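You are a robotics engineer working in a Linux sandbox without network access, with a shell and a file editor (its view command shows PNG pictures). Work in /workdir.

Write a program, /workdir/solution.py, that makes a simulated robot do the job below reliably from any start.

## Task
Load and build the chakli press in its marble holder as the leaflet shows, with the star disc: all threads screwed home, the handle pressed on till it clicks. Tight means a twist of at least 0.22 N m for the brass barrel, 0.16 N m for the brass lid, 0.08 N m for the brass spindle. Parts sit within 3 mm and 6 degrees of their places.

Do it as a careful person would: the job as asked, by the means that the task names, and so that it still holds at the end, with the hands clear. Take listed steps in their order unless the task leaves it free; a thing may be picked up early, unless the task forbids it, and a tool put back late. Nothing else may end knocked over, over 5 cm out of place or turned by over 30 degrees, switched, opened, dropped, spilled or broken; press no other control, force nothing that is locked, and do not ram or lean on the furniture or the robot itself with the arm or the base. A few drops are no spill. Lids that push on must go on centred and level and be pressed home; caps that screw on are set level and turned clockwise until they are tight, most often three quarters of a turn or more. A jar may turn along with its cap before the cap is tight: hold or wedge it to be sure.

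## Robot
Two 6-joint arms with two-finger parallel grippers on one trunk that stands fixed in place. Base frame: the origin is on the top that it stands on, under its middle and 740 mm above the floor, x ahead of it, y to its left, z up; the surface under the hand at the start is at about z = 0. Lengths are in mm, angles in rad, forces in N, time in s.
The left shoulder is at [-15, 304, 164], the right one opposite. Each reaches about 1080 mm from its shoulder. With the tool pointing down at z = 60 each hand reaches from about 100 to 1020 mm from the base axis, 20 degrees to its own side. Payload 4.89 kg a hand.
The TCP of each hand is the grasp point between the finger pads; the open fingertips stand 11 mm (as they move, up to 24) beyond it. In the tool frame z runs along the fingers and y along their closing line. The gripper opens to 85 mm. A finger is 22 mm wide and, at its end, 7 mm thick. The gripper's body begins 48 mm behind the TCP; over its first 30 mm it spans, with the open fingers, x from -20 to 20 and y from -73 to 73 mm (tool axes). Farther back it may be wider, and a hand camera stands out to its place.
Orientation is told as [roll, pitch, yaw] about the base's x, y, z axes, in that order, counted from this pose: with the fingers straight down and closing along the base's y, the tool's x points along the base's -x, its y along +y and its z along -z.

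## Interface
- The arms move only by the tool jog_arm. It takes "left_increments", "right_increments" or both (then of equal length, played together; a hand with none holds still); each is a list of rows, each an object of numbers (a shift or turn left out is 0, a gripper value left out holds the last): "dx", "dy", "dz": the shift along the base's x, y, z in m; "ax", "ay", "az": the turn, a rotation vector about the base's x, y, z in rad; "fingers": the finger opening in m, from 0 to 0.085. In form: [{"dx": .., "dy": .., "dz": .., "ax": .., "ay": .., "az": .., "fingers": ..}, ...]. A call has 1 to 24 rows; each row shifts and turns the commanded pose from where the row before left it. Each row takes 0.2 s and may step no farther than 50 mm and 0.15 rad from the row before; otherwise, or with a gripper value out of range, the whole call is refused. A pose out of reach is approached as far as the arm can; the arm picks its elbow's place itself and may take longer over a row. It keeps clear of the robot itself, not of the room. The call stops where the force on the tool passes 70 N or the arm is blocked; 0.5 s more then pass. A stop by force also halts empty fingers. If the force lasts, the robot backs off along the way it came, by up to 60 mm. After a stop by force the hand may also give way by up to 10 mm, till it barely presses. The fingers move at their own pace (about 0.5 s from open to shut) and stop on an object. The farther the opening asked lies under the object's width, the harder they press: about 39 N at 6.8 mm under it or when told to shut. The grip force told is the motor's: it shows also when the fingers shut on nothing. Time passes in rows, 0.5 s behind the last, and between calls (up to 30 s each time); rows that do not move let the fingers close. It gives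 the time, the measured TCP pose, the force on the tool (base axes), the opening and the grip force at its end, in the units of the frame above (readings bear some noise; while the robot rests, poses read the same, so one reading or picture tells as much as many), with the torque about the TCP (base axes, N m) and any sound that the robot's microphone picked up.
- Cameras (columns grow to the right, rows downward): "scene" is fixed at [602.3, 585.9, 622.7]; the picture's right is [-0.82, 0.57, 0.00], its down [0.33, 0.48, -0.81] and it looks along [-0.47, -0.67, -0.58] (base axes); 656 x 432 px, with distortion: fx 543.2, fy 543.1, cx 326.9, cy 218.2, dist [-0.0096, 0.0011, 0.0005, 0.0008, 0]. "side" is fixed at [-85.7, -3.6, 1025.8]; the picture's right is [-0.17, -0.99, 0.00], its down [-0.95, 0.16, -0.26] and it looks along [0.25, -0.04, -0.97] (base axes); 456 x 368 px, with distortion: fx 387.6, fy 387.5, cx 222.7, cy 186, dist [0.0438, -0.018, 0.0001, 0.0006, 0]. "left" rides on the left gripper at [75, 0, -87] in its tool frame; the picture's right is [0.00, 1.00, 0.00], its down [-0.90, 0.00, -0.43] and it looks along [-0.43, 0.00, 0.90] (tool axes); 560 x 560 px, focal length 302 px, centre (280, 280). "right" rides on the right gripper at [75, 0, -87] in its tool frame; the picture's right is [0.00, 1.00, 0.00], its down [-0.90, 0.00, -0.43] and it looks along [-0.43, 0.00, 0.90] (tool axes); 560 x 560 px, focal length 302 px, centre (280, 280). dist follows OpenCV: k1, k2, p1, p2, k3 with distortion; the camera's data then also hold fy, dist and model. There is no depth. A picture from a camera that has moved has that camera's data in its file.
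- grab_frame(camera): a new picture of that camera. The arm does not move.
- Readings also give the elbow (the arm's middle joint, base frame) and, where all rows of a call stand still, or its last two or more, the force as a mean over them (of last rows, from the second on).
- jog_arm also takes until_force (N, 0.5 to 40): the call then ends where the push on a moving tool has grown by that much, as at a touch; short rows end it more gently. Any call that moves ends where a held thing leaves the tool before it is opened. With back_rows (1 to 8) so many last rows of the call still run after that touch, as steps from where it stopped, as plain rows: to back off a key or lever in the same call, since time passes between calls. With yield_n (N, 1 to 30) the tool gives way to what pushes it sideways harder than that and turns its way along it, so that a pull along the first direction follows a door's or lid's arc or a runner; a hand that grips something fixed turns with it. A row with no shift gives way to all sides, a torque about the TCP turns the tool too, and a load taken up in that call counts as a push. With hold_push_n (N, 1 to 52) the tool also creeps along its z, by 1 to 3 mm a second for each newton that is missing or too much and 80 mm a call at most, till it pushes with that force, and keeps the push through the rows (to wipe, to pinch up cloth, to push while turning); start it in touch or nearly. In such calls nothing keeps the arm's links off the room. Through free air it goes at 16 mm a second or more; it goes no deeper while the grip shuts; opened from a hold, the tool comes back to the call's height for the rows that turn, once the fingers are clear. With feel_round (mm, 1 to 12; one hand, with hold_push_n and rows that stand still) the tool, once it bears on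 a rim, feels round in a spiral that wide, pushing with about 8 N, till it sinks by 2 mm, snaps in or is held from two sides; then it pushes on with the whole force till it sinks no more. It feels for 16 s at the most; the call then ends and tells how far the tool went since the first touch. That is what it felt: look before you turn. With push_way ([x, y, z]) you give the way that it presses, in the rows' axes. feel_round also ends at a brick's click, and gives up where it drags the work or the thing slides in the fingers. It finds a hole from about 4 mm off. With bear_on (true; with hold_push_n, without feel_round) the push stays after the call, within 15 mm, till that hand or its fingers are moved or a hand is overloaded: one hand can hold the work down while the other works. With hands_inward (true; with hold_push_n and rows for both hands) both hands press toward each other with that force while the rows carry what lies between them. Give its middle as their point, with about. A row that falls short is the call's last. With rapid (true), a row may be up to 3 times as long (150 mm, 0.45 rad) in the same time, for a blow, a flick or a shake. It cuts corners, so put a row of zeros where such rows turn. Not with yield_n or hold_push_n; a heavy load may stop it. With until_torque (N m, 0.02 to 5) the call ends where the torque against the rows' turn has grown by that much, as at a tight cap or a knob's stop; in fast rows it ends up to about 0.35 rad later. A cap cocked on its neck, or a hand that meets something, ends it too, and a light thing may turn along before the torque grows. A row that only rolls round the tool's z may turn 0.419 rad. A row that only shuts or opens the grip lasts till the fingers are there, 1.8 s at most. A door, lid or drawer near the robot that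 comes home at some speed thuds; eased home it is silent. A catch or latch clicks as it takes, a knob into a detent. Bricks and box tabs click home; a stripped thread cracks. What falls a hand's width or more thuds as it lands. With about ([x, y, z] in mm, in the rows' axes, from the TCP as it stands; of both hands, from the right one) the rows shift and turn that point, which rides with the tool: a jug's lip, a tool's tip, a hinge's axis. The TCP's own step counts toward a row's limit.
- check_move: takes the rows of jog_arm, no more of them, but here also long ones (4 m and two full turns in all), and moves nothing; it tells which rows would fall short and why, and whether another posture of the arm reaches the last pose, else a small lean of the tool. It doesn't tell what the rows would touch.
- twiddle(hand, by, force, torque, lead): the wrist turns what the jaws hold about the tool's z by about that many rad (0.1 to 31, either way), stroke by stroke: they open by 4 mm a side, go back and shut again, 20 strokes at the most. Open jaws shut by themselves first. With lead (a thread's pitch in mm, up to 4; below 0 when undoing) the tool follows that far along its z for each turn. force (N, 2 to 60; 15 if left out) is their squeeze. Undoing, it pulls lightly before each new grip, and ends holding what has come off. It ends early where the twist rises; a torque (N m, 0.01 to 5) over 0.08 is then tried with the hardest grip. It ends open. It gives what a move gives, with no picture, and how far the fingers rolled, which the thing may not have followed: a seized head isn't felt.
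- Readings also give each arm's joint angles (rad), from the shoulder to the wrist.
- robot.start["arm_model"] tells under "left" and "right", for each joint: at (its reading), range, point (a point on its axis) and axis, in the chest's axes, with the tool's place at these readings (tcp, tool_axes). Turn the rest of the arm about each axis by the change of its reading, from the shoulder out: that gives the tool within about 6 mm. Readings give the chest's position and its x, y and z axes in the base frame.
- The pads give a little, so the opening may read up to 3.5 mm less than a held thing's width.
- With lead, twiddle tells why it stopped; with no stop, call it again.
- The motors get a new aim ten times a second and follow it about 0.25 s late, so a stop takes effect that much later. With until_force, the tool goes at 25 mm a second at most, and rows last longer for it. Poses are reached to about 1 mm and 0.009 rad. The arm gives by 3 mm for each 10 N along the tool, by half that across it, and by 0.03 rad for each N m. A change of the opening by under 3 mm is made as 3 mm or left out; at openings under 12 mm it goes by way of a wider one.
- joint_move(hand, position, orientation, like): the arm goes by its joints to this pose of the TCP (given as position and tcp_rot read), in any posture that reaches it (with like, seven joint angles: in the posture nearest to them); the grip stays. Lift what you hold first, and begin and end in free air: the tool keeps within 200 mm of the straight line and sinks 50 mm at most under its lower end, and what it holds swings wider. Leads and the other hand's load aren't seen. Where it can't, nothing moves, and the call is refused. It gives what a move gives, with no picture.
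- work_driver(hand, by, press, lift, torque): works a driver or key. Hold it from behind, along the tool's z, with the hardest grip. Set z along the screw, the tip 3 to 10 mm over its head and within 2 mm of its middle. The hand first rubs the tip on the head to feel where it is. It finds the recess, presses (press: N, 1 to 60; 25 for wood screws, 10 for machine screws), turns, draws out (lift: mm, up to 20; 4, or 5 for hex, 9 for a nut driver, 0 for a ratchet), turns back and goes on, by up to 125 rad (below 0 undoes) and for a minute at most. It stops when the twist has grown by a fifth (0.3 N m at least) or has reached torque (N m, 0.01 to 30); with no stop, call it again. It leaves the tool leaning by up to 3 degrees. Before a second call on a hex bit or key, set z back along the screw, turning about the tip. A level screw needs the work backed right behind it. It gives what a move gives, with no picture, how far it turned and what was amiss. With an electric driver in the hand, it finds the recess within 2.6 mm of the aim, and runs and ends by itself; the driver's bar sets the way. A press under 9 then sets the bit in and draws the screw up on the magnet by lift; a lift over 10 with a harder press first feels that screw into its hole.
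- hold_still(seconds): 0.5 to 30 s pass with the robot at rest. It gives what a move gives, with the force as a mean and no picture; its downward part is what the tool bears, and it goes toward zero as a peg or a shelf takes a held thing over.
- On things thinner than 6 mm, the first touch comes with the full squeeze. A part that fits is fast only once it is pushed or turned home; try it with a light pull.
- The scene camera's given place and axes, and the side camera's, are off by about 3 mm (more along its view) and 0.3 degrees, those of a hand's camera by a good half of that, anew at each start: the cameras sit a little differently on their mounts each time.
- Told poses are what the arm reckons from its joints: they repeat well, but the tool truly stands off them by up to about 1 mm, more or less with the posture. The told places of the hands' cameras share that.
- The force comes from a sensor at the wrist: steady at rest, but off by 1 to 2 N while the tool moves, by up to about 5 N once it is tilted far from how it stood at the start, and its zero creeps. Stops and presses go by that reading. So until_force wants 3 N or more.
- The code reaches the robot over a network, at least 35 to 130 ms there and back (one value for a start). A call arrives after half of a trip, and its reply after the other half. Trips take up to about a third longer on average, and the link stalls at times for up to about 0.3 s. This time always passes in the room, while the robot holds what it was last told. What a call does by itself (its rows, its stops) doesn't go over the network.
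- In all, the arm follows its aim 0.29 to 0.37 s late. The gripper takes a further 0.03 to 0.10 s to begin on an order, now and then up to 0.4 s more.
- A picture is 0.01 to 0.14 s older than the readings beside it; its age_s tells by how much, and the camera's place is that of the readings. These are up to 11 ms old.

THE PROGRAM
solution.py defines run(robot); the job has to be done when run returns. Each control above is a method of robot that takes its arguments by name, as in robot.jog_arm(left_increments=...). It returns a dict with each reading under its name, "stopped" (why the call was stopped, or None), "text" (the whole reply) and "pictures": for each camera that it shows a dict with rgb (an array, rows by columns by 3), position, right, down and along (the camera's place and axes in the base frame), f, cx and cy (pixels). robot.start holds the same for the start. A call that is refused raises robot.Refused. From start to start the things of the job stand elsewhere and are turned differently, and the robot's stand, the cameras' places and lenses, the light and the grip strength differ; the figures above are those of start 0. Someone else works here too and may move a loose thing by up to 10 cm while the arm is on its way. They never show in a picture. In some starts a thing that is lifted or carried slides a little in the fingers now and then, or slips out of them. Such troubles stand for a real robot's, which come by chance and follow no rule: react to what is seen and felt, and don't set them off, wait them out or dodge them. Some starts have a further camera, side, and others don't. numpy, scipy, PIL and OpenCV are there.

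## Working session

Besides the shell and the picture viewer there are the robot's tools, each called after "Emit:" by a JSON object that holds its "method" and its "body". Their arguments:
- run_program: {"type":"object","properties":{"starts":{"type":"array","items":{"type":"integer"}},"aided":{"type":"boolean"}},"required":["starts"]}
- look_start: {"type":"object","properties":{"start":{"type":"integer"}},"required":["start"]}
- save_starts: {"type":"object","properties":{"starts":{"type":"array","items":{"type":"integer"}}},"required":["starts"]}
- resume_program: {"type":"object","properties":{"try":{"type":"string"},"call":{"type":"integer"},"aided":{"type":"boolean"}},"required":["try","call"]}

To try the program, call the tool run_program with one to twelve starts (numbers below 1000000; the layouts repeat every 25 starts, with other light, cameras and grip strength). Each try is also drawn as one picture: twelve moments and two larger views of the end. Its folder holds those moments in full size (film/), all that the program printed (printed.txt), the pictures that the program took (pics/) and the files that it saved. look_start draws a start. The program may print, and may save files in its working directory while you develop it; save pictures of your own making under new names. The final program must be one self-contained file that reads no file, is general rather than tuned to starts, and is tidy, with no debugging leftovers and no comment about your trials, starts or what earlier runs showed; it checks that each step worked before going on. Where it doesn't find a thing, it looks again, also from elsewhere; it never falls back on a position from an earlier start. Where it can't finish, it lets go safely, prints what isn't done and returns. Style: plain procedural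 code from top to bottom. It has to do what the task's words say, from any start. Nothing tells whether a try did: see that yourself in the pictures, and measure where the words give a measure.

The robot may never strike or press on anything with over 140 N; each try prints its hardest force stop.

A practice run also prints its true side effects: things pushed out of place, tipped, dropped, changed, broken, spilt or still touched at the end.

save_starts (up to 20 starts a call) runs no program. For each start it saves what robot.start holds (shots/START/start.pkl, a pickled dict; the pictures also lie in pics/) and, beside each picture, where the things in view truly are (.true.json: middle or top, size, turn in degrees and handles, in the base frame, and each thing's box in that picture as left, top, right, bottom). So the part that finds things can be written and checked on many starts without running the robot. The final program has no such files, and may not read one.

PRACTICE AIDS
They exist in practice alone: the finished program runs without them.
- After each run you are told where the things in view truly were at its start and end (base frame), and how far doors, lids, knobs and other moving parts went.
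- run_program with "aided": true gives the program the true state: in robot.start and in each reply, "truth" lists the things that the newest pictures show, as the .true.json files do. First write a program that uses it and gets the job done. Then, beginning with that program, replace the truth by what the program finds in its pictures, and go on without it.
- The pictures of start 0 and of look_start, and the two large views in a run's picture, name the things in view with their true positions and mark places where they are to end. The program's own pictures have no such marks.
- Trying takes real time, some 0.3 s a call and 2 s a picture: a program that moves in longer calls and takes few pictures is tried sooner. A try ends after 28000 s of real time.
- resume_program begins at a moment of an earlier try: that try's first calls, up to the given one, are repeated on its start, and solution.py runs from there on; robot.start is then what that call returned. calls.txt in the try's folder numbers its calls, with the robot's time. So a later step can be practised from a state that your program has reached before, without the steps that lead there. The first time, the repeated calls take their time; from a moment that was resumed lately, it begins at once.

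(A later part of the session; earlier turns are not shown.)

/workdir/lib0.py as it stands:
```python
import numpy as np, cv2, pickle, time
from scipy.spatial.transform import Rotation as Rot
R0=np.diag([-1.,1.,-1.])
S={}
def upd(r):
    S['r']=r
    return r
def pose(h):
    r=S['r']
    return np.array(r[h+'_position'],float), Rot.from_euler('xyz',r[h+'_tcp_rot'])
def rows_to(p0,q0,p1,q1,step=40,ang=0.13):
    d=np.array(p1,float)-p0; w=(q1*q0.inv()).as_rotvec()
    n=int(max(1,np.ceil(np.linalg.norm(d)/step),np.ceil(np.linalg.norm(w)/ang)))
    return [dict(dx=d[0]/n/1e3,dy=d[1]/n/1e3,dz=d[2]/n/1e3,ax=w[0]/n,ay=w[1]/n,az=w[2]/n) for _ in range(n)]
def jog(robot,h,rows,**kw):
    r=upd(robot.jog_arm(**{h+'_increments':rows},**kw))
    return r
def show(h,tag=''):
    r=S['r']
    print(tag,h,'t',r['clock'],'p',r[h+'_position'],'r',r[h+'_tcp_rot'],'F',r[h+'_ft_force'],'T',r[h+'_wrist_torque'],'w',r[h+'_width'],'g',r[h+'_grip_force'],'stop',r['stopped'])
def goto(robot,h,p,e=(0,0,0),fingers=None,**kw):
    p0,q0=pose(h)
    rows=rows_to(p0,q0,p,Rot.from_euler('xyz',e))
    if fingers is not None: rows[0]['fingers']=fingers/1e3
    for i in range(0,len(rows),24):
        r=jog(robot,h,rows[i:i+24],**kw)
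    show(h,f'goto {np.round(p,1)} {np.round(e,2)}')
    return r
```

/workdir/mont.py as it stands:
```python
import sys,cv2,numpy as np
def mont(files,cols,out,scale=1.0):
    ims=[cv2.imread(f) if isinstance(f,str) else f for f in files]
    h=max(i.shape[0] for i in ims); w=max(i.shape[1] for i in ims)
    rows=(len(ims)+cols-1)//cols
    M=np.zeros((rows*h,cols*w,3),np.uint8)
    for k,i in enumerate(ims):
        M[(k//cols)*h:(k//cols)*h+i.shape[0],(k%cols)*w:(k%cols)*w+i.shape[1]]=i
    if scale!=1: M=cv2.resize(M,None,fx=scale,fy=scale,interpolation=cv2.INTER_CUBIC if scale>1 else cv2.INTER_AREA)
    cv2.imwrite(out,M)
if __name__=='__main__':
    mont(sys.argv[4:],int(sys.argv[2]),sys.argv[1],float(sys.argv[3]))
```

Emit:
{"method": "run_program", "body": {"starts": [3], "aided": true}}

```text
start 3: the program ran to its end; ended at 21 s after 116 calls; force stops 0; side effects: none; picture: runs/004_start3/film.png
truly, at the start (base frame, mm): marble holder middle [139.0, 5.0, 11.0], turned -84.0 degrees; brass ring middle [172.0, 270.0, 13.0], turned -91.0 degrees; star disc middle [62.0, 230.0, 15.0], turned -91.0 degrees; chilled dough log middle [214.0, -189.0, 32.0], turned -96.0 degrees; brass piston middle [137.0, -181.0, 16.0], turned -96.0 degrees; brass barrel middle [170.0, 183.0, 47.0], turned -91.0 degrees; brass lid middle [124.0, -270.0, 16.0], turned -96.0 degrees; brass spindle middle [203.0, -282.0, 45.0], turned -96.0 degrees; wooden handle middle [54.0, -220.0, 13.0], turned -96.0 degrees; press leaflet middle [393.0, 0.0, 133.0], turned -93.0 degrees; spindle tray middle [134.0, -229.0, 13.0], turned -96.0 degrees
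truly, at the end (base frame, mm): marble holder middle [139.0, 5.0, 11.0], turned -84.0 degrees; brass ring middle [172.0, 270.0, 13.0], turned -91.0 degrees; star disc middle [62.0, 230.0, 15.0], turned -91.0 degrees; chilled dough log middle [214.0, -189.0, 32.0], turned -96.0 degrees; brass piston middle [137.0, -181.0, 16.0], turned -96.0 degrees; brass barrel middle [170.0, 183.0, 47.0], turned -91.0 degrees; brass lid middle [124.0, -270.0, 16.0], turned -96.0 degrees; brass spindle middle [203.0, -282.0, 45.0], turned -96.0 degrees; wooden handle middle [54.0, -220.0, 13.0], turned -96.0 degrees; spindle tray middle [134.0, -229.0, 13.0], turned -96.0 degrees; napkin middle [265.0, 493.0, 20.0], its own corners [[274.0, 507.0, 1.0], [168.0, 437.0, 3.0], [165.0, 533.0, 8.0], [269.0, 468.0, 54.0]], 19% lying open; press leaflet middle [393.0, 0.0, 133.0], turned -93.0 degrees; disc tray middle [109.0, 229.0, 7.0], turned -91.0 degrees; sev disc middle [39.0, 286.0, 15.0], turned -91.0 degrees; ribbon disc middle [36.0, 176.0, 15.0], turned -91.0 degrees
] rad about the base axes)
right (130, 227, 20) 0.8 right hand would fall short: row 2, 3 (row 2: the arm would meet the other arm; short by 40.0 mm and 0.0 rad; no clear posture reaches the last pose from here)
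right (130, 227, 20) 1.57 right hand would fall short: row 2, 3 (row 2: the arm would meet the other arm; short by 27.0 mm and 0.0 rad; no clear posture reaches the last pose from here; it does with the tool turned by [0.367, 0.367, 0.0] rad about the base axes)
right (130, 227, 20) 2.3 right hand would fall short: row 3 (row 3: the arm would meet the other arm; short by 158.0 mm and 0.0 rad; no clear posture reaches the last pose from here; it does with the tool turned by [0.035, 0.524, 0.0] rad about the base axes)
right (170, 280, 20) -2.3 right hand would fall short: row 2, 3 (row 2: joint 6 at its end (1 is at the shoulder); short by 334.0 mm and 0.017 rad; no clear posture reaches the last pose from here; it does with the tool turned by [-0.017, 0.262, 0.0] rad about the base axes)
right (170, 280, 20) -1.57 right hand would fall short: row 2, 3 (row 2: the arm would meet the other arm; short by 34.0 mm and 0.0 rad; no clear posture reaches the last pose from here; it does with the tool turned by [0.0, 0.524, 0.0] rad about the base axes)
right (170, 280, 20) -0.8 right hand would fall short: row 2, 3 (row 2: the arm would meet the other arm; short by 34.0 mm and 0.0 rad; no clear posture reaches the last pose from here; it does with the tool turned by [0.0, 0.262, 0.0] rad about the base axes)
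right (170, 280, 20) 0 right hand would fall short: row 2, 3 (row 2: the arm would meet the other arm; short by 34.0 mm and 0.0 rad; no clear posture reaches the last pose from here)
right (170, 280, 20) 0.8 right hand would fall short: row 2, 3 (row 2: the arm would meet the other arm; short by 34.0 mm and 0.0 rad; no clear posture reaches the last pose from here; it does with the tool turned by [0.0, 0.262, 0.0] rad about the base axes)
right (170, 280, 20) 1.57 right hand would fall short: row 2, 3 (row 2: the arm would meet the other arm; short by 34.0 mm and 0.0 rad; no clear posture reaches the last pose from here; it does with the tool turned by [0.0, 0.524, 0.0] rad about the base axes)
right (170, 280, 20) 2.3 right hand would fall short: row 2, 3 (row 2: the arm would meet the other arm; short by 34.0 mm and 0.0 rad; no clear posture reaches the last pose from here; it does with the tool turned by [0.017, 0.262, 0.0] rad about the base axes)
```

```bash
cd /workdir; sed -e 's/the arm would meet//; s/ hand would fall short//; s/no clear posture reaches the last pose from here/NOPOST/; s/; it does with the tool turned by/ T/; s/rad about the base axes//; s/ mm and [0-9.]* rad//' runs/004_start3/printed.txt | cut -c1-150 | head -95
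```

```text
goto [473.5 -30.5 340. ] [0 0 0] left t 1.4 p [473.3, -30.7, 339.4] r [-0.002, -0.002, 0.0] F [-0.2, 0.0, -0.1] T [0.0, -0.04, 0.0] w 85.2 g 0.1 stop 
goto [330 280 300] [0 0 0] left t 3.9 p [329.7, 279.7, 300.4] r [-0.005, 0.0, 0.0] F [-0.4, 0.0, 0.4] T [0.02, -0.08, 0.0] w 85.2 g 0.0 stop None
goto [ 330 -280  300] [0 0 0] right t 5.4 p [329.4, -280.0, 299.9] r [0.0, 0.0, 0.0] F [0.3, -0.5, 0.0] T [0.08, 0.05, 0.0] w 85.2 g 0.0 stop None
{'stopped': None, 'text': "left: row 3 (row 3:  the robot's body; short by 97.0; NOPOST T [0.192, 0.192, 0.0] )", 'left hand would fall short': "row 3
left (130, 227, 20) -2.3 left: row 3 (row 3:  the robot's body; short by 141.0; another posture of the arm reaches the last pose)
left (130, 227, 20) -1.57 left: row 3 (row 3:  the robot's body; short by 118.0; another posture of the arm reaches the last pose)
left (130, 227, 20) -0.8 left: row 3 (row 3:  the robot's body; short by 110.0; NOPOST T [0.192, 0.175, 0.0] )
left (130, 227, 20) 0 left: row 3 (row 3:  the robot's body; short by 97.0; NOPOST T [0.192, 0.192, 0.0] )
left (130, 227, 20) 0.8 left: row 3 (row 3:  the robot's body; short by 141.0; another posture of the arm reaches the last pose)
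left (130, 227, 20) 1.57 left: row 3 (row 3:  the robot's body; short by 124.0; another posture of the arm reaches the last pose)
left (130, 227, 20) 2.3 left: row 3 (row 3:  the robot's body; short by 49.0; another posture of the arm reaches the last pose)
left (62, 230, 20) -2.3 left: row 2, 3 (row 2:  the robot's body; short by 38.0; NOPOST T [0.262, 0.017, 0.0] )
left (62, 230, 20) -1.57 left: row 3 (row 3:  the robot's body; short by 134.0; another posture of the arm reaches the last pose)
left (62, 230, 20) -0.8 left: row 3 (row 3:  the robot's body; short by 131.0; NOPOST T [0.262, 0.0, 0.0] )
left (62, 230, 20) 0 left: row 3 (row 3:  the robot's body; short by 124.0; another posture of the arm reaches the last pose)
left (62, 230, 20) 0.8 left: row 2, 3 (row 2:  the robot's body; short by 39.0; NOPOST T [0.175, 0.192, 0.0] )
left (62, 230, 20) 1.57 left: row 3 (row 3:  the robot's body; short by 138.0; another posture of the arm reaches the last pose)
left (62, 230, 20) 2.3 left: row 3 (row 3:  the robot's body; short by 101.0; NOPOST T [0.175, -0.192, 0.0] )
left (170, 280, 20) -2.3 left: row 2, 3 (row 2:  the robot's body; short by 9.0; NOPOST T [0.192, -0.175, 0.0] )
left (170, 280, 20) -1.57 left: row 2, 3 (row 2:  the robot's body; short by 19.0; NOPOST T [0.192, 0.192, 0.0] )
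left (170, 280, 20) -0.8 left: row 2, 3 (row 2:  the robot's body; short by 6.0; NOPOST T [0.192, 0.175, 0.0] )
left (170, 280, 20) 0 left: row 3 (row 3:  the robot's body; short by 139.0; NOPOST T [0.367, 0.367, 0.0] )
left (170, 280, 20) 0.8 left: row 2, 3 (row 2:  the robot's body; short by 9.0; NOPOST T [0.175, 0.192, 0.0] )
left (170, 280, 20) 1.57 left: row 2, 3 (row 2:  the robot's body; short by 19.0; NOPOST T [0.192, -0.192, 0.0] )
left (170, 280, 20) 2.3 left: row 2, 3 (row 2:  the robot's body; short by 9.0; NOPOST T [0.175, -0.192, 0.0] )
left (170, 183, 70) -2.3 every row is in reach
left (170, 183, 70) -1.57 every row is in reach
left (170, 183, 70) -0.8 every row is in reach
left (170, 183, 70) 0 every row is in reach
left (170, 183, 70) 0.8 every row is in reach
left (170, 183, 70) 1.57 every row is in reach
left (170, 183, 70) 2.3 every row is in reach
left (140, 0, 25) -2.3 every row is in reach
left (140, 0, 25) -1.57 every row is in reach
left (140, 0, 25) -0.8 every row is in reach
left (140, 0, 25) 0 every row is in reach
left (140, 0, 25) 0.8 every row is in reach
left (140, 0, 25) 1.57 every row is in reach
left (140, 0, 25) 2.3 left: row 2, 3 (row 2: joint 6 at its end (1 is at the shoulder); short by 118.0; another posture of the arm reaches the last po
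left (50, -230, 20) -2.3 left: row 2, 3 (row 2:  the other arm; short by 55.0; NOPOST)
left (50, -230, 20) -1.57 left: row 2, 3 (row 2:  the other arm; short by 54.0; NOPOST)
left (50, -230, 20) -0.8 left: row 2, 3 (row 2:  the other arm; short by 89.0; NOPOST)
left (50, -230, 20) 0 left: row 2, 3 (row 2:  the other arm; short by 85.0; NOPOST)
left (50, -230, 20) 0.8 left: row 2, 3 (row 2:  the other arm; short by 57.0; NOPOST)
left (50, -230, 20) 1.57 left: row 2, 3 (row 2:  the other arm; short by 54.0; NOPOST)
left (50, -230, 20) 2.3 left: row 2, 3 (row 2: joint 6 at its end (1 is at the shoulder); short by 358.0; NOPOST)
left (120, -275, 20) -2.3 left: row 2, 3 (row 2:  the other arm; short by 42.0; NOPOST)
left (120, -275, 20) -1.57 left: row 2, 3 (row 2:  the other arm; short by 74.0; NOPOST)
left (120, -275, 20) -0.8 left: row 2, 3 (row 2:  the other arm; short by 84.0; NOPOST)
left (120, -275, 20) 0 left: row 2, 3 (row 2:  the other arm; short by 64.0; NOPOST)
left (120, -275, 20) 0.8 left: row 2, 3 (row 2:  the other arm; short by 40.0; NOPOST)
left (120, -275, 20) 1.57 left: row 2, 3 (row 2:  the other arm; short by 74.0; NOPOST)
left (120, -275, 20) 2.3 left: row 2, 3 (row 2: joint 6 at its end (1 is at the shoulder); short by 357.0; NOPOST)
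left (200, -280, 70) -2.3 left: row 2, 3 (row 2:  the other arm; short by 49.0; another posture of the arm reaches the last pose)
left (200, -280, 70) -1.57 left: row 2, 3 (row 2:  the other arm; short by 49.0; NOPOST T [-0.367, 0.367, 0.0] )
left (200, -280, 70) -0.8 left: row 2, 3 (row 2:  the other arm; short by 49.0; another posture of the arm reaches the last pose)
left (200, -280, 70) 0 left: row 2, 3 (row 2:  the other arm; short by 49.0; NOPOST T [-0.367, 0.367, 0.0] )
left (200, -280, 70) 0.8 left: row 2, 3 (row 2:  the other arm; short by 49.0; another posture of the arm reaches the last pose)
left (200, -280, 70) 1.57 left: row 2, 3 (row 2:  the other arm; short by 49.0; NOPOST T [-0.367, 0.367, 0.0] )
left (200, -280, 70) 2.3 left: row 2, 3 (row 2: joint 6 at its end (1 is at the shoulder); short by 318.0; another posture of the arm reaches the last
right (50, -230, 20) -2.3 right: row 2, 3 (row 2: joint 6 at its end (1 is at the shoulder); short by 12.0; NOPOST T [0.017, -0.262, 0.0] )
right (50, -230, 20) -1.57 right: row 3 (row 3:  the robot's body; short by 118.0; another posture of the arm reaches the last pose)
right (50, -230, 20) -0.8 right: row 2, 3 (row 2:  the robot's body; short by 50.0; NOPOST T [0.0, -0.262, 0.0] )
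right (50, -230, 20) 0 right: row 3 (row 3:  the robot's body; short by 136.0; another posture of the arm reaches the last pose)
right (50, -230, 20) 0.8 right: row 3 (row 3:  the robot's body; short by 131.0; NOPOST T [-0.262, 0.0, 0.0] )
right (50, -230, 20) 1.57 right: row 3 (row 3:  the robot's body; short by 118.0; another posture of the arm reaches the last pose)
right (50, -230, 20) 2.3 right: row 2, 3 (row 2:  the robot's body; short by 50.0; NOPOST T [-0.017, -0.262, 0.0] )
right (120, -275, 20) -2.3 right: row 2, 3 (row 2:  the robot's body; short by 44.0; NOPOST T [-0.175, -0.192, 0.0] )
right (120, -275, 20) -1.57 right: row 2, 3 (row 2:  the robot's body; short by 57.0; NOPOST T [-0.192, -0.192, 0.0] )
right (120, -275, 20) -0.8 right: row 2, 3 (row 2:  the robot's body; short by 48.0; NOPOST T [-0.192, -0.175, 0.0] )
right (120, -275, 20) 0 right: row 2, 3 (row 2:  the robot's body; short by 10.0; NOPOST T [-0.524, 0.0, 0.0] )
right (120, -275, 20) 0.8 right: row 2, 3 (row 2:  the robot's body; short by 42.0; NOPOST T [-0.524, 0.0, 0.0] )
right (120, -275, 20) 1.57 right: row 2, 3 (row 2:  the robot's body; short by 55.0; NOPOST T [-0.524, 0.0, 0.0] )
right (120, -275, 20) 2.3 right: row 2, 3 (row 2:  the robot's body; short by 49.0; NOPOST T [-0.192, -0.175, 0.0] )
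right (120, -175, 20) -2.3 right: row 3 (row 3:  the robot's body; short by 6.0; NOPOST T [0.262, 0.017, 0.0] )
right (120, -175, 20) -1.57 right: row 3 (row 3:  the robot's body; short by 6.0; NOPOST T [0.0, 0.262, 0.0] )
right (120, -175, 20) -0.8 right: row 3 (row 3:  the robot's body; short by 6.0; NOPOST T [-0.175, 0.192, 0.0] )
right (120, -175, 20) 0 right: row 3 (row 3:  the robot's body; short by 6.0; NOPOST T [-0.262, 0.0, 0.0] )
right (120, -175, 20) 0.8 right: row 3 (row 3:  the robot's body; short by 6.0; NOPOST T [-0.175, -0.192, 0.0] )
right (120, -175, 20) 1.57 right: row 3 (row 3:  the robot's body; short by 6.0; NOPOST T [-0.192, -0.192, 0.0] )
right (120, -175, 20) 2.3 right: row 3 (row 3:  the robot's body; short by 6.0; NOPOST T [0.175, -0.192, 0.0] )
right (200, -280, 70) -2.3 every row is in reach
right (200, -280, 70) -1.57 right: row 3 (row 3:  the robot's body; short by 106.0; NOPOST T [-0.262, 0.0, 0.0] )
right (200, -280, 70) -0.8 every row is in reach
right (200, -280, 70) 0 right: row 3 (row 3:  the robot's body; short by 73.0; NOPOST T [-0.262, 0.0, 0.0] )
right (200, -280, 70) 0.8 every row is in reach
right (200, -280, 70) 1.57 right: row 3 (row 3:  the robot's body; short by 106.0; NOPOST T [-0.262, 0.0, 0.0] )
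right (200, -280, 70) 2.3 every row is in reach
right (140, 0, 25) -2.3 right: row 2, 3 (row 2: joint 6 at its end (1 is at the shoulder); short by 118.0; another posture of the arm reaches the last
right (140, 0, 25) -1.57 every row is in reach
right (140, 0, 25) -0.8 every row is in reach
right (140, 0, 25) 0 every row is in reach
right (140, 0, 25) 0.8 every row is in reach
right (140, 0, 25) 1.57 every row is in reach
right (140, 0, 25) 2.3 every row is in reach
```

```bash
cd /workdir; cat > body.py <<'E'
import re
def chk(robot,h,p,yaw,zhi=200):
    p0,q0=pose(h)
    d=np.array([p[0],p[1],zhi])-p0
    rows=[dict(az=yaw-q0.as_euler('xyz')[2]),dict(dx=d[0]/1e3,dy=d[1]/1e3,dz=d[2]/1e3),dict(dz=(p[2]-zhi)/1e3)]
    t=robot.check_move(**{h+'_increments':rows})['text']
    if 'every row' in t: return 'ok'
    m=re.search(r'\(row (\d): (.*?); short by ([0-9.]+)',t)
    why=m.group(2)
    return m.group(1)+('O' if 'other' in why else 'B' if 'body' in why else 'J' if 'joint' in why else '?')+str(int(float(m.group(3))))
def park(h,deg,r,z):
    a=np.radians(deg)
    p=np.array([60+r*np.cos(a)-134*np.sin(a),-420+r*np.sin(a)+134*np.cos(a),z])
    if h=='left': p[1]*=-1
    return p
def run(robot):
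    upd(robot.start)
    p,_=pose('left')
    r=goto(robot,'left',[p[0],p[1],340])
    goto(robot,'left',[250,100,340])
    goto(robot,'left',[200,60,200],(0,0,-1.57))
    goto(robot,'right',[330,-330,600])
    yaws=(-3.6,-3.14,-2.6,-2.1,-1.57,-1.05,-0.5,0,0.5,1.05,1.57)
    for deg in (35,50,65,80):
        goto(robot,'right',park('right',deg,230,620),(0,0,np.radians(deg)))
        print(deg,S['r']['right_joint angles'],S['r']['right_elbow'])
        for p in [(33,-241,25),(110,-280,25),(194,-290,80),(62,-230,25),(170,-290,25),(20,-170,25)]:
            print('  ',p,[chk(robot,'left',p,y) for y in yaws])
        robot.grab_frame(camera='scene')
    robot.grab_frame(camera='right')
    for p in [(60,0,25),(90,0,25),(120,0,25),(136,0,25),(136,0,100),(136,0,180)]:
        print('  ',p,[chk(robot,'left',p,y) for y in yaws])
    for w in (85,70,54,44,39,26,14,0):
        goto(robot,'left',[265,60,45],(0,0,-1.57),fingers=w)
        r=jog(robot,'left',[dict(dz=-0.002)]*20,until_force=4); show('left','touch')
        r=jog(robot,'left',[dict()]*3); show('left','rest')
        goto(robot,'left',[265,60,45],(0,0,-1.57))
    goto(robot,'left',[200,60,200],(0,0,-1.57))
E
cat lib0.py body.py > solution.py; python3 - <<'E'
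import pickle,numpy as np,cv2
ims=[cv2.resize(pickle.load(open(f'shots/{s}/start.pkl','rb'))['pictures']['right']['rgb'][:,:,::-1],(280,280)) for s in range(25)]
import mont; mont.mont(ims,7,'v/a.png')
E
```

```text
(no output)
```

Emit:
{"method": "run_program", "body": {"starts": [18], "aided": true}}

```text
start 18: the program ran to its end; ended at 89 s after 376 calls; force stops 0; side effects: none; picture: runs/005_start18/film.png
truly, at the start (base frame, mm): marble holder middle [182.0, -21.0, 11.0], turned -72.0 degrees; brass ring middle [244.0, 263.0, 13.0], turned -96.0 degrees; star disc middle [132.0, 232.0, 15.0], turned -96.0 degrees; chilled dough log middle [260.0, -189.0, 32.0], turned -88.0 degrees; brass piston middle [183.0, -192.0, 16.0], turned -88.0 degrees; brass barrel middle [236.0, 177.0, 47.0], turned -96.0 degrees; brass lid middle [183.0, -282.0, 16.0], turned -88.0 degrees; brass spindle middle [263.0, -282.0, 45.0], turned -88.0 degrees; wooden handle middle [107.0, -242.0, 13.0], turned -88.0 degrees; press leaflet middle [480.0, 0.0, 133.0], turned -86.0 degrees; spindle tray middle [187.0, -240.0, 13.0], turned -88.0 degrees
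truly, at the end (base frame, mm): marble holder middle [182.0, -21.0, 11.0], turned -72.0 degrees; brass ring middle [244.0, 263.0, 13.0], turned -96.0 degrees; star disc middle [132.0, 232.0, 15.0], turned -96.0 degrees; chilled dough log middle [260.0, -189.0, 32.0], turned -88.0 degrees; brass piston middle [183.0, -192.0, 16.0], turned -88.0 degrees; brass barrel middle [236.0, 177.0, 47.0], turned -96.0 degrees; brass lid middle [183.0, -282.0, 16.0], turned -88.0 degrees; brass spindle middle [263.0, -282.0, 45.0], turned -88.0 degrees; wooden handle middle [107.0, -242.0, 13.0], turned -88.0 degrees; ribbon disc middle [101.0, 180.0, 15.0], turned -96.0 degrees; disc tray middle [178.0, 228.0, 7.0], turned -96.0 degrees; press leaflet middle [480.0, 0.0, 133.0], turned -86.0 degrees; sev disc middle [112.0, 289.0, 15.0], turned -96.0 degrees; spindle tray middle [187.0, -240.0, 13.0], turned -88.0 degrees
    0.   -1.57] left t 68.2 p [264.7, 60.2, 45.0] r [-0.002, -0.005, -1.566] F [0.0, 0.1, 0.0] T [-0.03, 0.01, 0.0] w 39.2 g 0.0 stop None
goto [265  60  45] [ 0.    0.   -1.57] left t 69.1 p [265.9, 60.0, 44.7] r [0.002, 0.004, -1.573] F [-0.3, -0.4, 0.9] T [0.03, -0.04, 0.0] w 26.4 g 0.1 stop None
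touch left t 72.2 p [265.8, 59.7, 23.3] r [0.0, 0.004, -1.573] F [0.4, -0.2, 1.9] T [0.01, 0.07, 0.02] w 26.4 g 0.1 stop stopped in row 13 (left hand): the force on the tool changed by as much as was asked; the commanded pose now lies on the row's line, as far along as the tool got
rest left t 73.5 p [265.8, 59.7, 23.3] r [0.0, 0.004, -1.573] F [0.6, -0.1, 1.5] T [0.0, 0.11, 0.02] w 26.4 g 0.1 stop None
goto [265  60  45] [ 0.    0.   -1.57] left t 74.3 p [264.6, 60.6, 45.3] r [-0.002, -0.005, -1.573] F [0.4, 0.1, -0.3] T [-0.01, 0.07, 0.0] w 26.4 g 0.2 stop None
goto [265  60  45] [ 0.    0.   -1.57] left t 75.8 p [265.4, 60.0, 44.9] r [0.0, 0.003, -1.573] F [-0.1, -0.3, 0.6] T [0.04, 0.0, 0.0] w 14.4 g 0.1 stop None
touch left t 78.9 p [265.1, 59.8, 23.9] r [0.0, 0.003, -1.573] F [-0.4, -0.4, 1.5] T [0.07, -0.04, 0.01] w 14.4 g 0.0 stop stopped in row 13 (left hand): the force on the tool changed by as much as was asked; the commanded pose now lies on the row's line, as far along as the tool got
rest left t 80.2 p [265.1, 59.8, 23.9] r [0.0, 0.003, -1.573] F [-0.2, -0.6, 1.2] T [0.09, -0.01, 0.01] w 14.4 g 0.2 stop None
goto [265  60  45] [ 0.    0.   -1.57] left t 81.0 p [265.1, 60.0, 44.4] r [0.002, 0.004, -1.564] F [0.4, -0.7, -0.2] T [0.1, 0.05, 0.0] w 14.4 g 0.0 stop None
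goto [265  60  45] [ 0.    0.   -1.57] left t 81.9 p [265.2, 60.1, 45.3] r [-0.002, -0.005, -1.572] F [-0.2, -1.0, 0.2] T [0.13, -0.04, 0.0] w 0.0 g 26.8 stop None
touch left t 85.1 p [264.9, 60.0, 23.6] r [-0.002, -0.005, -1.572] F [0.4, -0.5, 1.3] T [0.05, 0.07, 0.02] w 0.0 g 26.8 stop stopped in row 13 (left hand): the force on the tool changed by as much as was asked; the commanded pose now lies on the row's line, as far along as the tool got
rest left t 86.3 p [264.9, 60.0, 23.6] r [-0.002, -0.005, -1.572] F [0.3, -0.3, 1.3] T [0.04, 0.07, 0.02] w 0.0 g 26.3 stop None
goto [265  60  45] [ 0.    0.   -1.57] left t 87.2 p [264.9, 59.8, 45.0] r [0.002, 0.002, -1.572] F [0.0, 0.0, 0.3] T [-0.01, 0.01, 0.0] w 0.0 g 27.0 stop None
goto [200  60 200] [ 0.    0.   -1.57] left t 88.9 p [199.2, 60.2, 200.2] r [0.002, 0.0, -1.564] F [0.6, -0.5, 0.0] T [0.07, 0.08, 0.0] w 0.0 g 26.6 stop None
```

View /workdir/v/a.png

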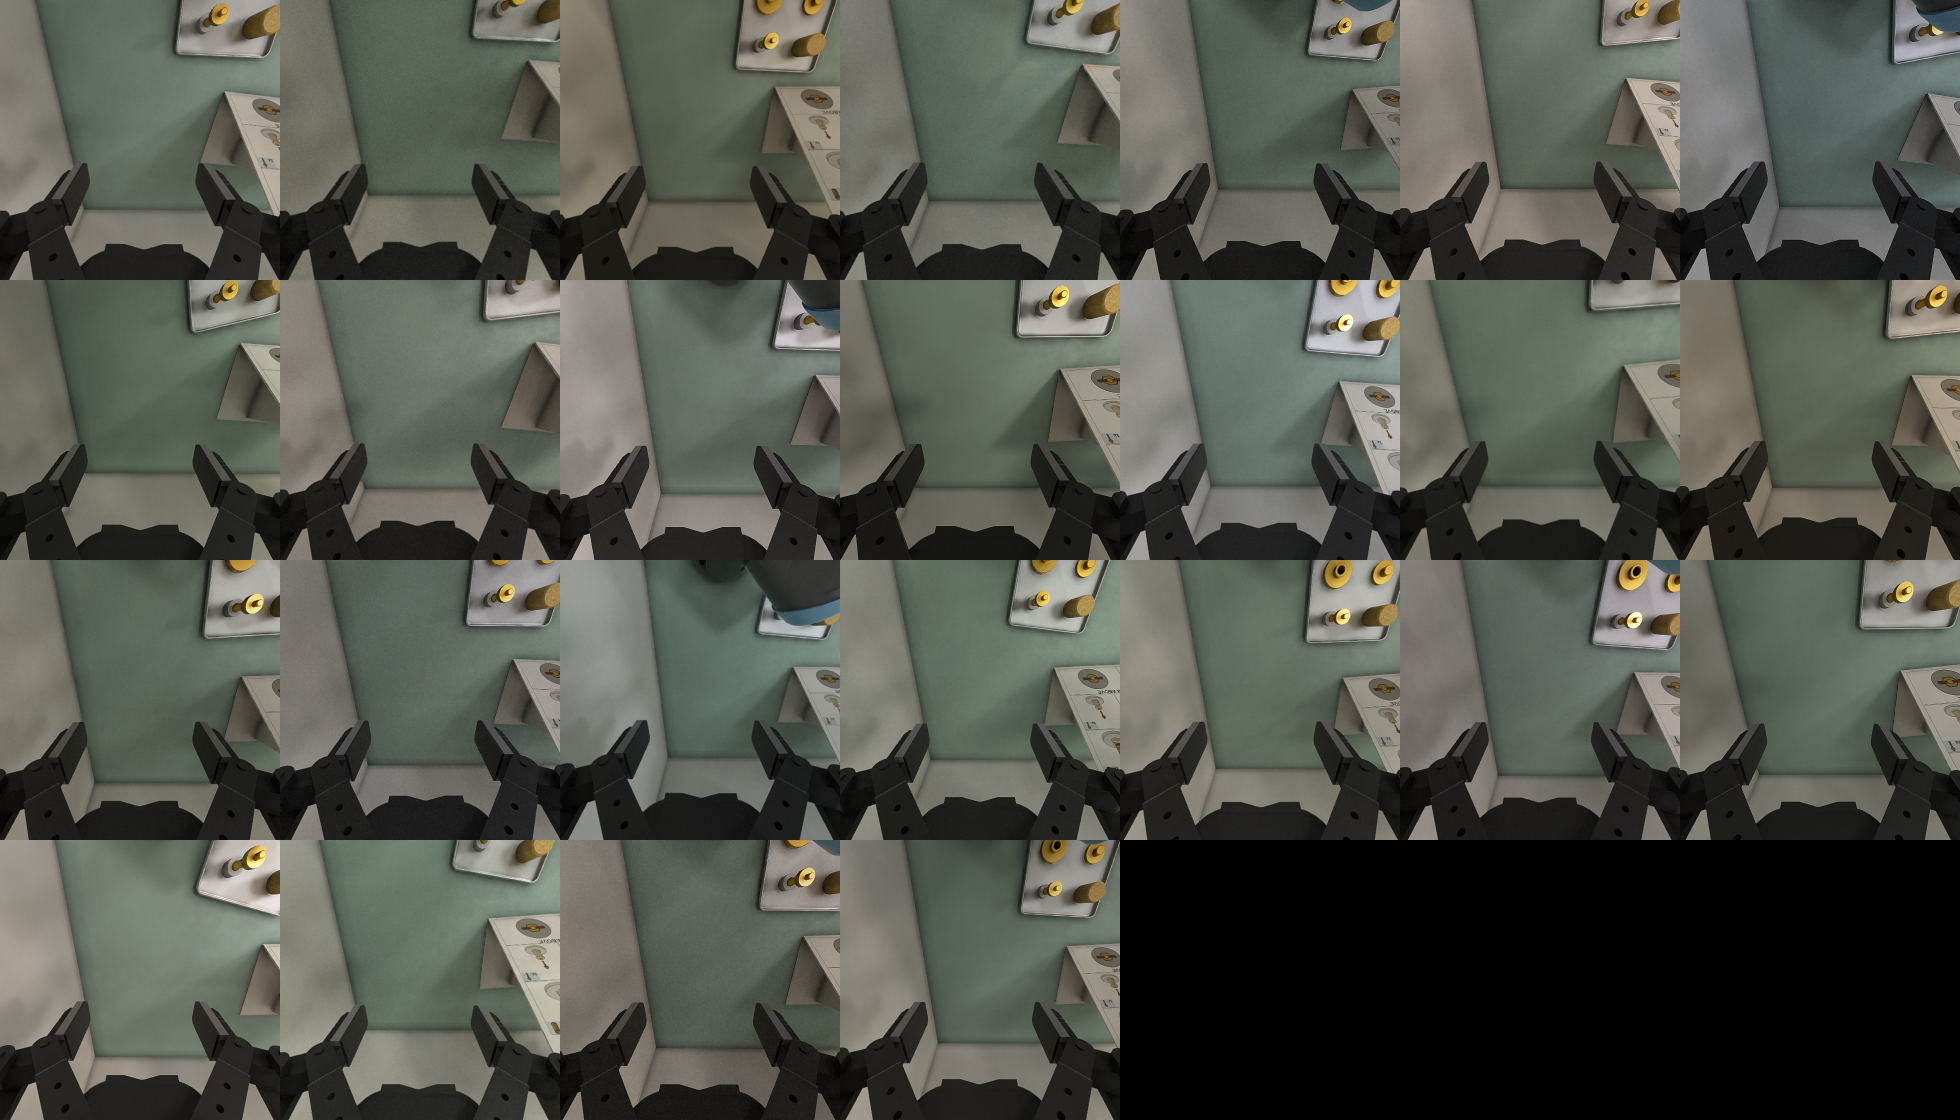

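```bash
cd /workdir; grep -v -e '^goto \[265' -e '^touch' runs/005_start18/printed.txt | tr -d "'" | cut -c1-140; d=runs/005_start18/pics; ls $d | tr '\n' ' '; python3 mont.py v/a.png 2 1 $(ls $d/*scene.png | tail -3) $(ls $d/*right.png | tail -1)
```

```text
goto [387.3 -31.7 340. ] [0 0 0] left t 0.9 p [386.9, -31.8, 340.2] r [0.0, 0.0, 0.0] F [0.3, -0.1, 0.2] T [0.01, 0.04, -0.01] w 85.2 g 0.0 
goto [250 100 340] [0 0 0] left t 2.6 p [249.8, 100.0, 339.9] r [-0.003, -0.002, 0.0] F [0.6, -0.6, 0.9] T [0.09, 0.09, 0.01] w 85.2 g 0.1 s
goto [200  60 200] [ 0.    0.   -1.57] left t 5.8 p [200.7, 59.7, 199.6] r [0.002, 0.009, -1.569] F [0.4, -0.3, 0.9] T [0.03, 0.06, 0.01] w 
goto [ 330 -330  600] [0 0 0] right t 8.1 p [330.1, -330.3, 599.8] r [-0.004, -0.005, 0.0] F [-0.3, -0.1, 0.1] T [0.01, -0.05, 0.0] w 85.2 g
goto [ 171.5 -178.3  620. ] [0.   0.   0.61] right t 9.9 p [171.3, -178.5, 620.3] r [-0.002, 0.009, 0.613] F [0.5, -0.2, 0.3] T [0.05, 0.07,
35 [0.614, -0.305, 0.0, 1.03, 0.716, 1.573, 0.002] [-47.9, -487.9, 569.0]
   (33, -241, 25) [2O52, 2O40, 2O15, 3O174, 2O26, 2O49, 2O52, 2O40, 2O20, 2O26, 2O26]
   (110, -280, 25) [3O167, 3O157, 3O90, 3O126, 3O175, 3O175, 3O168, 3O159, 3O152, 3O134, 3O175]
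   (194, -290, 80) [ok, ok, ok, ok, ok, ok, ok, ok, ok, ok, ok]
   (62, -230, 25) [2O22, 2O6, 3O135, 3O138, 2O6, 2O24, 2O23, 2O7, 3O174, 3O170, 2O6]
   (170, -290, 25) [3B16, ok, ok, ok, ok, 3B16, 3B18, ok, 3O89, 3O86, ok]
   (20, -170, 25) [3O164, 3O157, ok, ok, ok, ok, 3O167, 3O157, ok, 3O149, 3O139]
goto [ 105.2 -157.7  620. ] [0.   0.   0.87] right t 14.7 p [105.0, -157.9, 620.2] r [0.004, -0.007, 0.867] F [0.2, 0.0, 0.4] T [0.0, 0.05, 
50 [0.869, -0.316, 0.0, 1.04, 0.731, 1.567, 0.002] [-30.9, -516.0, 567.8]
   (33, -241, 25) [2O14, 3O175, 3O118, 3O116, 3O156, 2O12, 2O14, 3O175, 3O164, 3O165, 3O156]
   (110, -280, 25) [3O159, 3O146, ok, ok, ok, 3O127, 3O160, 3O146, 3O101, 3O130, 3O118]
   (194, -290, 80) [ok, ok, ok, ok, ok, ok, ok, ok, ok, ok, ok]
   (62, -230, 25) [3O137, ok, ok, ok, ok, 3O142, 3O139, ok, 3O122, 3O118, ok]
   (170, -290, 25) [3B16, ok, ok, ok, ok, 3B16, 3B18, ok, 3O77, 3O72, ok]
   (20, -170, 25) [ok, ok, ok, ok, ok, ok, ok, ok, ok, 3O66, 3O47]
goto [  35.8 -154.9  620. ] [0.   0.   1.13] right t 19.7 p [53.9, -154.7, 620.2] r [-0.007, 0.004, 1.07] F [-0.3, 0.5, 0.0] T [-0.07, -0.03
65 [1.072, -0.309, 0.0, 1.035, 0.723, 1.578, 0.002] [-8.0, -529.9, 568.9]
   (33, -241, 25) [3O142, ok, ok, ok, ok, 3O138, 3O142, ok, 3O112, 3O123, 3O83]
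   (110, -280, 25) [3O152, 3O133, ok, ok, ok, 3B19, 3O153, 3O133, 3O92, 3O124, 3O109]
   (194, -290, 80) [ok, ok, ok, ok, ok, ok, ok, ok, ok, ok, ok]
   (62, -230, 25) [ok, ok, ok, ok, ok, ok, ok, ok, 3O56, 3O59, ok]
   (170, -290, 25) [3B16, ok, ok, ok, ok, 3B16, 3B18, ok, 3O57, 3O59, ok]
   (20, -170, 25) [ok, ok, ok, ok, ok, ok, ok, ok, ok, ok, ok]
goto [ -32.  -170.2  620. ] [0.  0.  1.4] right t 24.2 p [52.8, -154.7, 619.7] r [-0.005, 0.005, 1.077] F [0.1, -0.1, 0.1] T [0.03, 0.01, 0.
80 [1.075, -0.309, 0.0, 1.035, 0.721, 1.576, -0.002] [-7.1, -529.9, 569.0]
   (33, -241, 25) [3O141, ok, ok, ok, ok, 3O135, 3O141, ok, 3O111, 3O122, 3O83]
   (110, -280, 25) [3O152, 3O134, ok, ok, ok, 3B19, 3O153, 3O133, 3O92, 3O124, 3O109]
   (194, -290, 80) [ok, ok, ok, ok, ok, ok, ok, ok, ok, ok, ok]
   (62, -230, 25) [ok, ok, ok, ok, ok, ok, ok, ok, 3O55, 3O56, ok]
   (170, -290, 25) [3B16, ok, ok, ok, ok, 3B16, 3B18, ok, 3O59, 3O59, ok]
   (20, -170, 25) [ok, ok, ok, ok, ok, ok, ok, ok, ok, ok, ok]
   (60, 0, 25) [3B41, 3B47, 3B37, 3B90, 3B172, 3B90, 3B36, 2B7, 3B36, 3B90, 3B172]
   (90, 0, 25) [ok, ok, ok, 3B37, 3B51, 3B36, ok, 3B75, ok, 3B36, 3B49]
   (120, 0, 25) [ok, ok, ok, ok, ok, ok, ok, ok, ok, ok, ok]
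   (136, 0, 25) [ok, ok, ok, ok, ok, ok, ok, ok, ok, ok, ok]
   (136, 0, 100) [ok, ok, ok, ok, ok, ok, ok, ok, ok, ok, ok]
   (136, 0, 180) [ok, ok, ok, ok, ok, ok, ok, ok, ok, ok, ok]
rest left t 38.9 p [264.8, 60.3, 10.5] r [0.0, 0.0, -1.566] F [0.4, 0.3, 1.5] T [-0.06, 0.05, 0.02] w 85.2 g 0.0 stop None
rest left t 46.4 p [265.0, 59.7, 15.6] r [0.0, 0.0, -1.567] F [0.5, 0.2, 0.5] T [-0.03, 0.06, 0.01] w 70.4 g 0.3 stop None
rest left t 53.5 p [265.4, 59.2, 19.7] r [0.0, 0.0, -1.574] F [0.5, -0.4, 1.5] T [0.06, 0.12, 0.01] w 54.4 g 0.4 stop None
rest left t 60.5 p [265.5, 59.1, 21.6] r [0.003, -0.002, -1.574] F [0.0, -0.9, 0.7] T [0.12, -0.01, 0.02] w 44.4 g 0.0 stop None
rest left t 67.4 p [265.5, 59.8, 22.1] r [0.001, 0.003, -1.566] F [-0.8, 0.1, 1.0] T [-0.01, -0.06, 0.01] w 39.2 g 0.2 stop None
rest left t 73.5 p [265.8, 59.7, 23.3] r [0.0, 0.004, -1.573] F [0.6, -0.1, 1.5] T [0.0, 0.11, 0.02] w 26.4 g 0.1 stop None
rest left t 80.2 p [265.1, 59.8, 23.9] r [0.0, 0.003, -1.573] F [-0.2, -0.6, 1.2] T [0.09, -0.01, 0.01] w 14.4 g 0.2 stop None
rest left t 86.3 p [264.9, 60.0, 23.6] r [-0.002, -0.005, -1.572] F [0.3, -0.3, 1.3] T [0.04, 0.07, 0.02] w 0.0 g 26.3 stop None
goto [200  60 200] [ 0.    0.   -1.57] left t 88.9 p [199.2, 60.2, 200.2] r [0.002, 0.0, -1.564] F [0.6, -0.5, 0.0] T [0.07, 0.08, 0.0] w 0.
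000_left.json 000_left.png 000_right.json 000_right.png 000_scene.json 000_scene.png 000_side.json 000_side.png 074_scene.json 074_scene.png 142_scene.json 142_scene.png 210_scene.json 210_scene.png 278_scene.json 278_scene.png 279_right.json 279_right.png 
```

View /workdir/v/a.png

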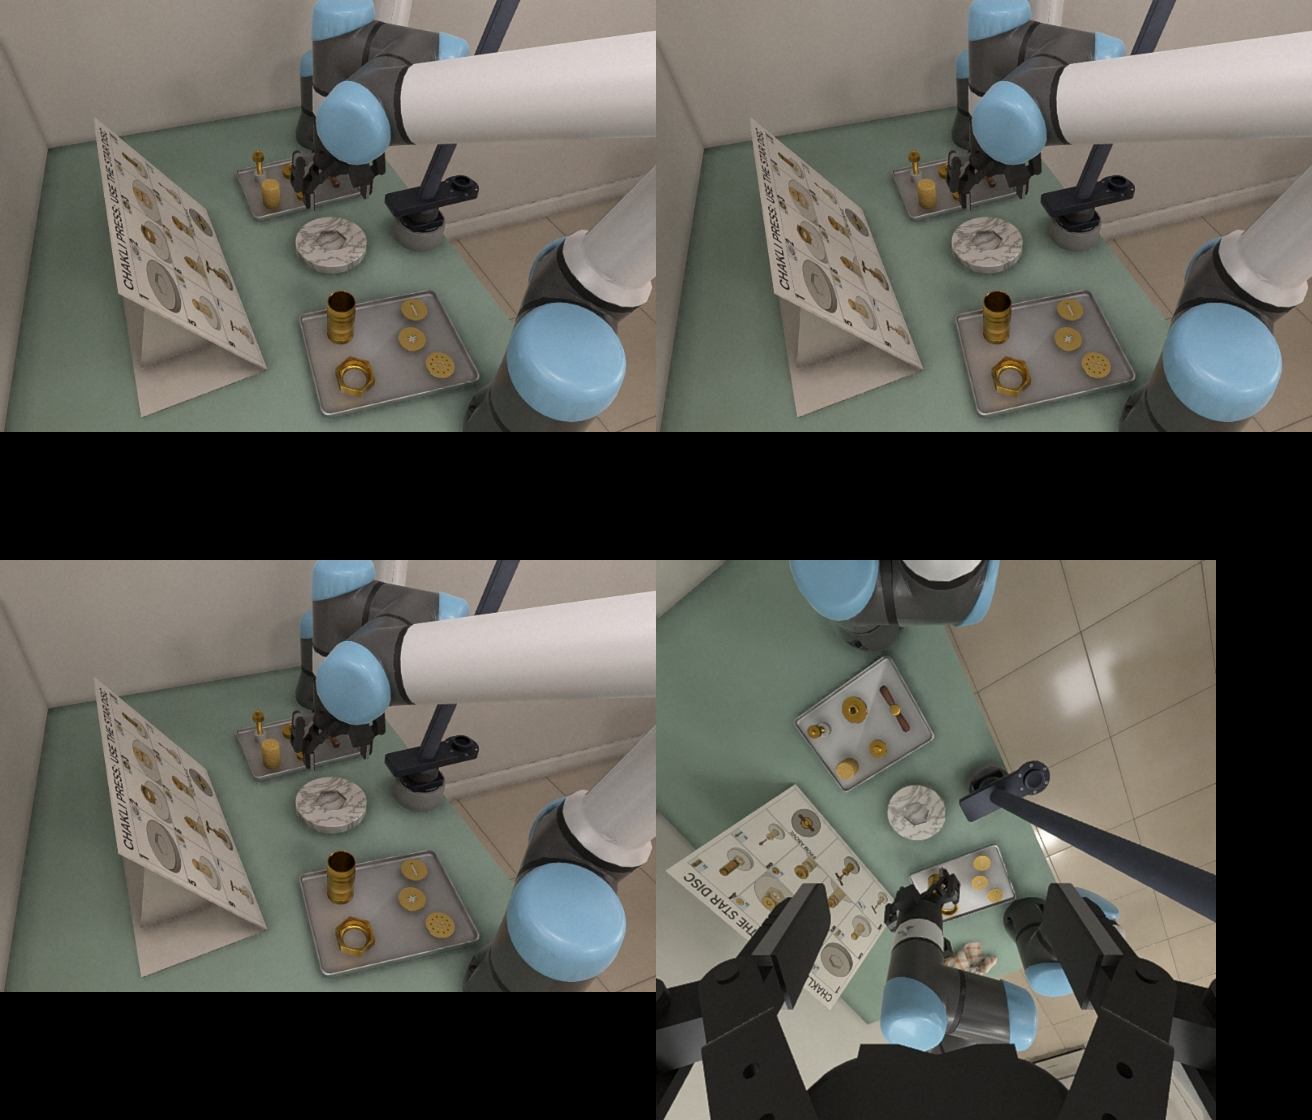

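```bash
cd /workdir; cat >> lib0.py <<'E'
def park(h,deg=58,r=250,z=660):
    a=np.radians(deg)
    p=np.array([60+r*np.cos(a)-134*np.sin(a),-420+r*np.sin(a)+134*np.cos(a),z])
    if h=='left': p[1]*=-1
    return p,(0,0,a if h=='right' else -a)
def short(h,tag=''):
    r=S['r']
    print(tag,r[h+'_position'],r[h+'_tcp_rot'],r[h+'_ft_force'],r[h+'_wrist_torque'],r[h+'_width'],r[h+'_grip_force'])
E
cat > body.py <<'E'
def run(robot):
    upd(robot.start)
    p,_=pose('left')
    goto(robot,'left',[p[0],p[1],400])
    goto(robot,'left',[330,250,560])
    goto(robot,'left',*park('left'))
    robot.grab_frame(camera='left')
    h='right'
    p,_=pose(h)
    goto(robot,h,[300,-300,350])
    goto(robot,h,[182,2,200],(0,0,1.57))
    goto(robot,h,[182,2,80],(0,0,1.57),fingers=0)
    for k,s in (('dx',1),('dx',-1),('dy',1),('dy',-1)):
        for i in range(4):
            jog(robot,h,[{k:s*0.0003}]); short(h,k+str(s))
    jog(robot,h,[{}]*3); short(h,'rest')
    for i in range(3):
        jog(robot,h,[dict(dz=-0.005)]); short(h,'down')
    for k,s in (('dx',1),('dx',-1),('dy',1),('dy',-1)):
        jog(robot,h,[{k:s*0.0005,'dz':-0.003}]); short(h,'down'+k+str(s))
    r=jog(robot,h,[dict(dz=-0.002)]*20,until_force=4); show(h,'touch')
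    goto(robot,h,[182,2,200],(0,0,1.57),fingers=70)
    goto(robot,h,[239,269,200],(0,0,1.57))
    robot.grab_frame(camera=h)
    goto(robot,h,[239,269,34],(0,0,1.57))
    robot.grab_frame(camera=h)
    robot.grab_frame(camera='scene')
    for w in (58,55,52,49,46,40,0):
        jog(robot,h,[dict(fingers=w/1e3)]); short(h,f'w{w}')
    goto(robot,h,[239,269,120],(0,0,1.57))
    robot.grab_frame(camera=h)
E
cat lib0.py body.py > solution.py
```

```text
(no output)
```

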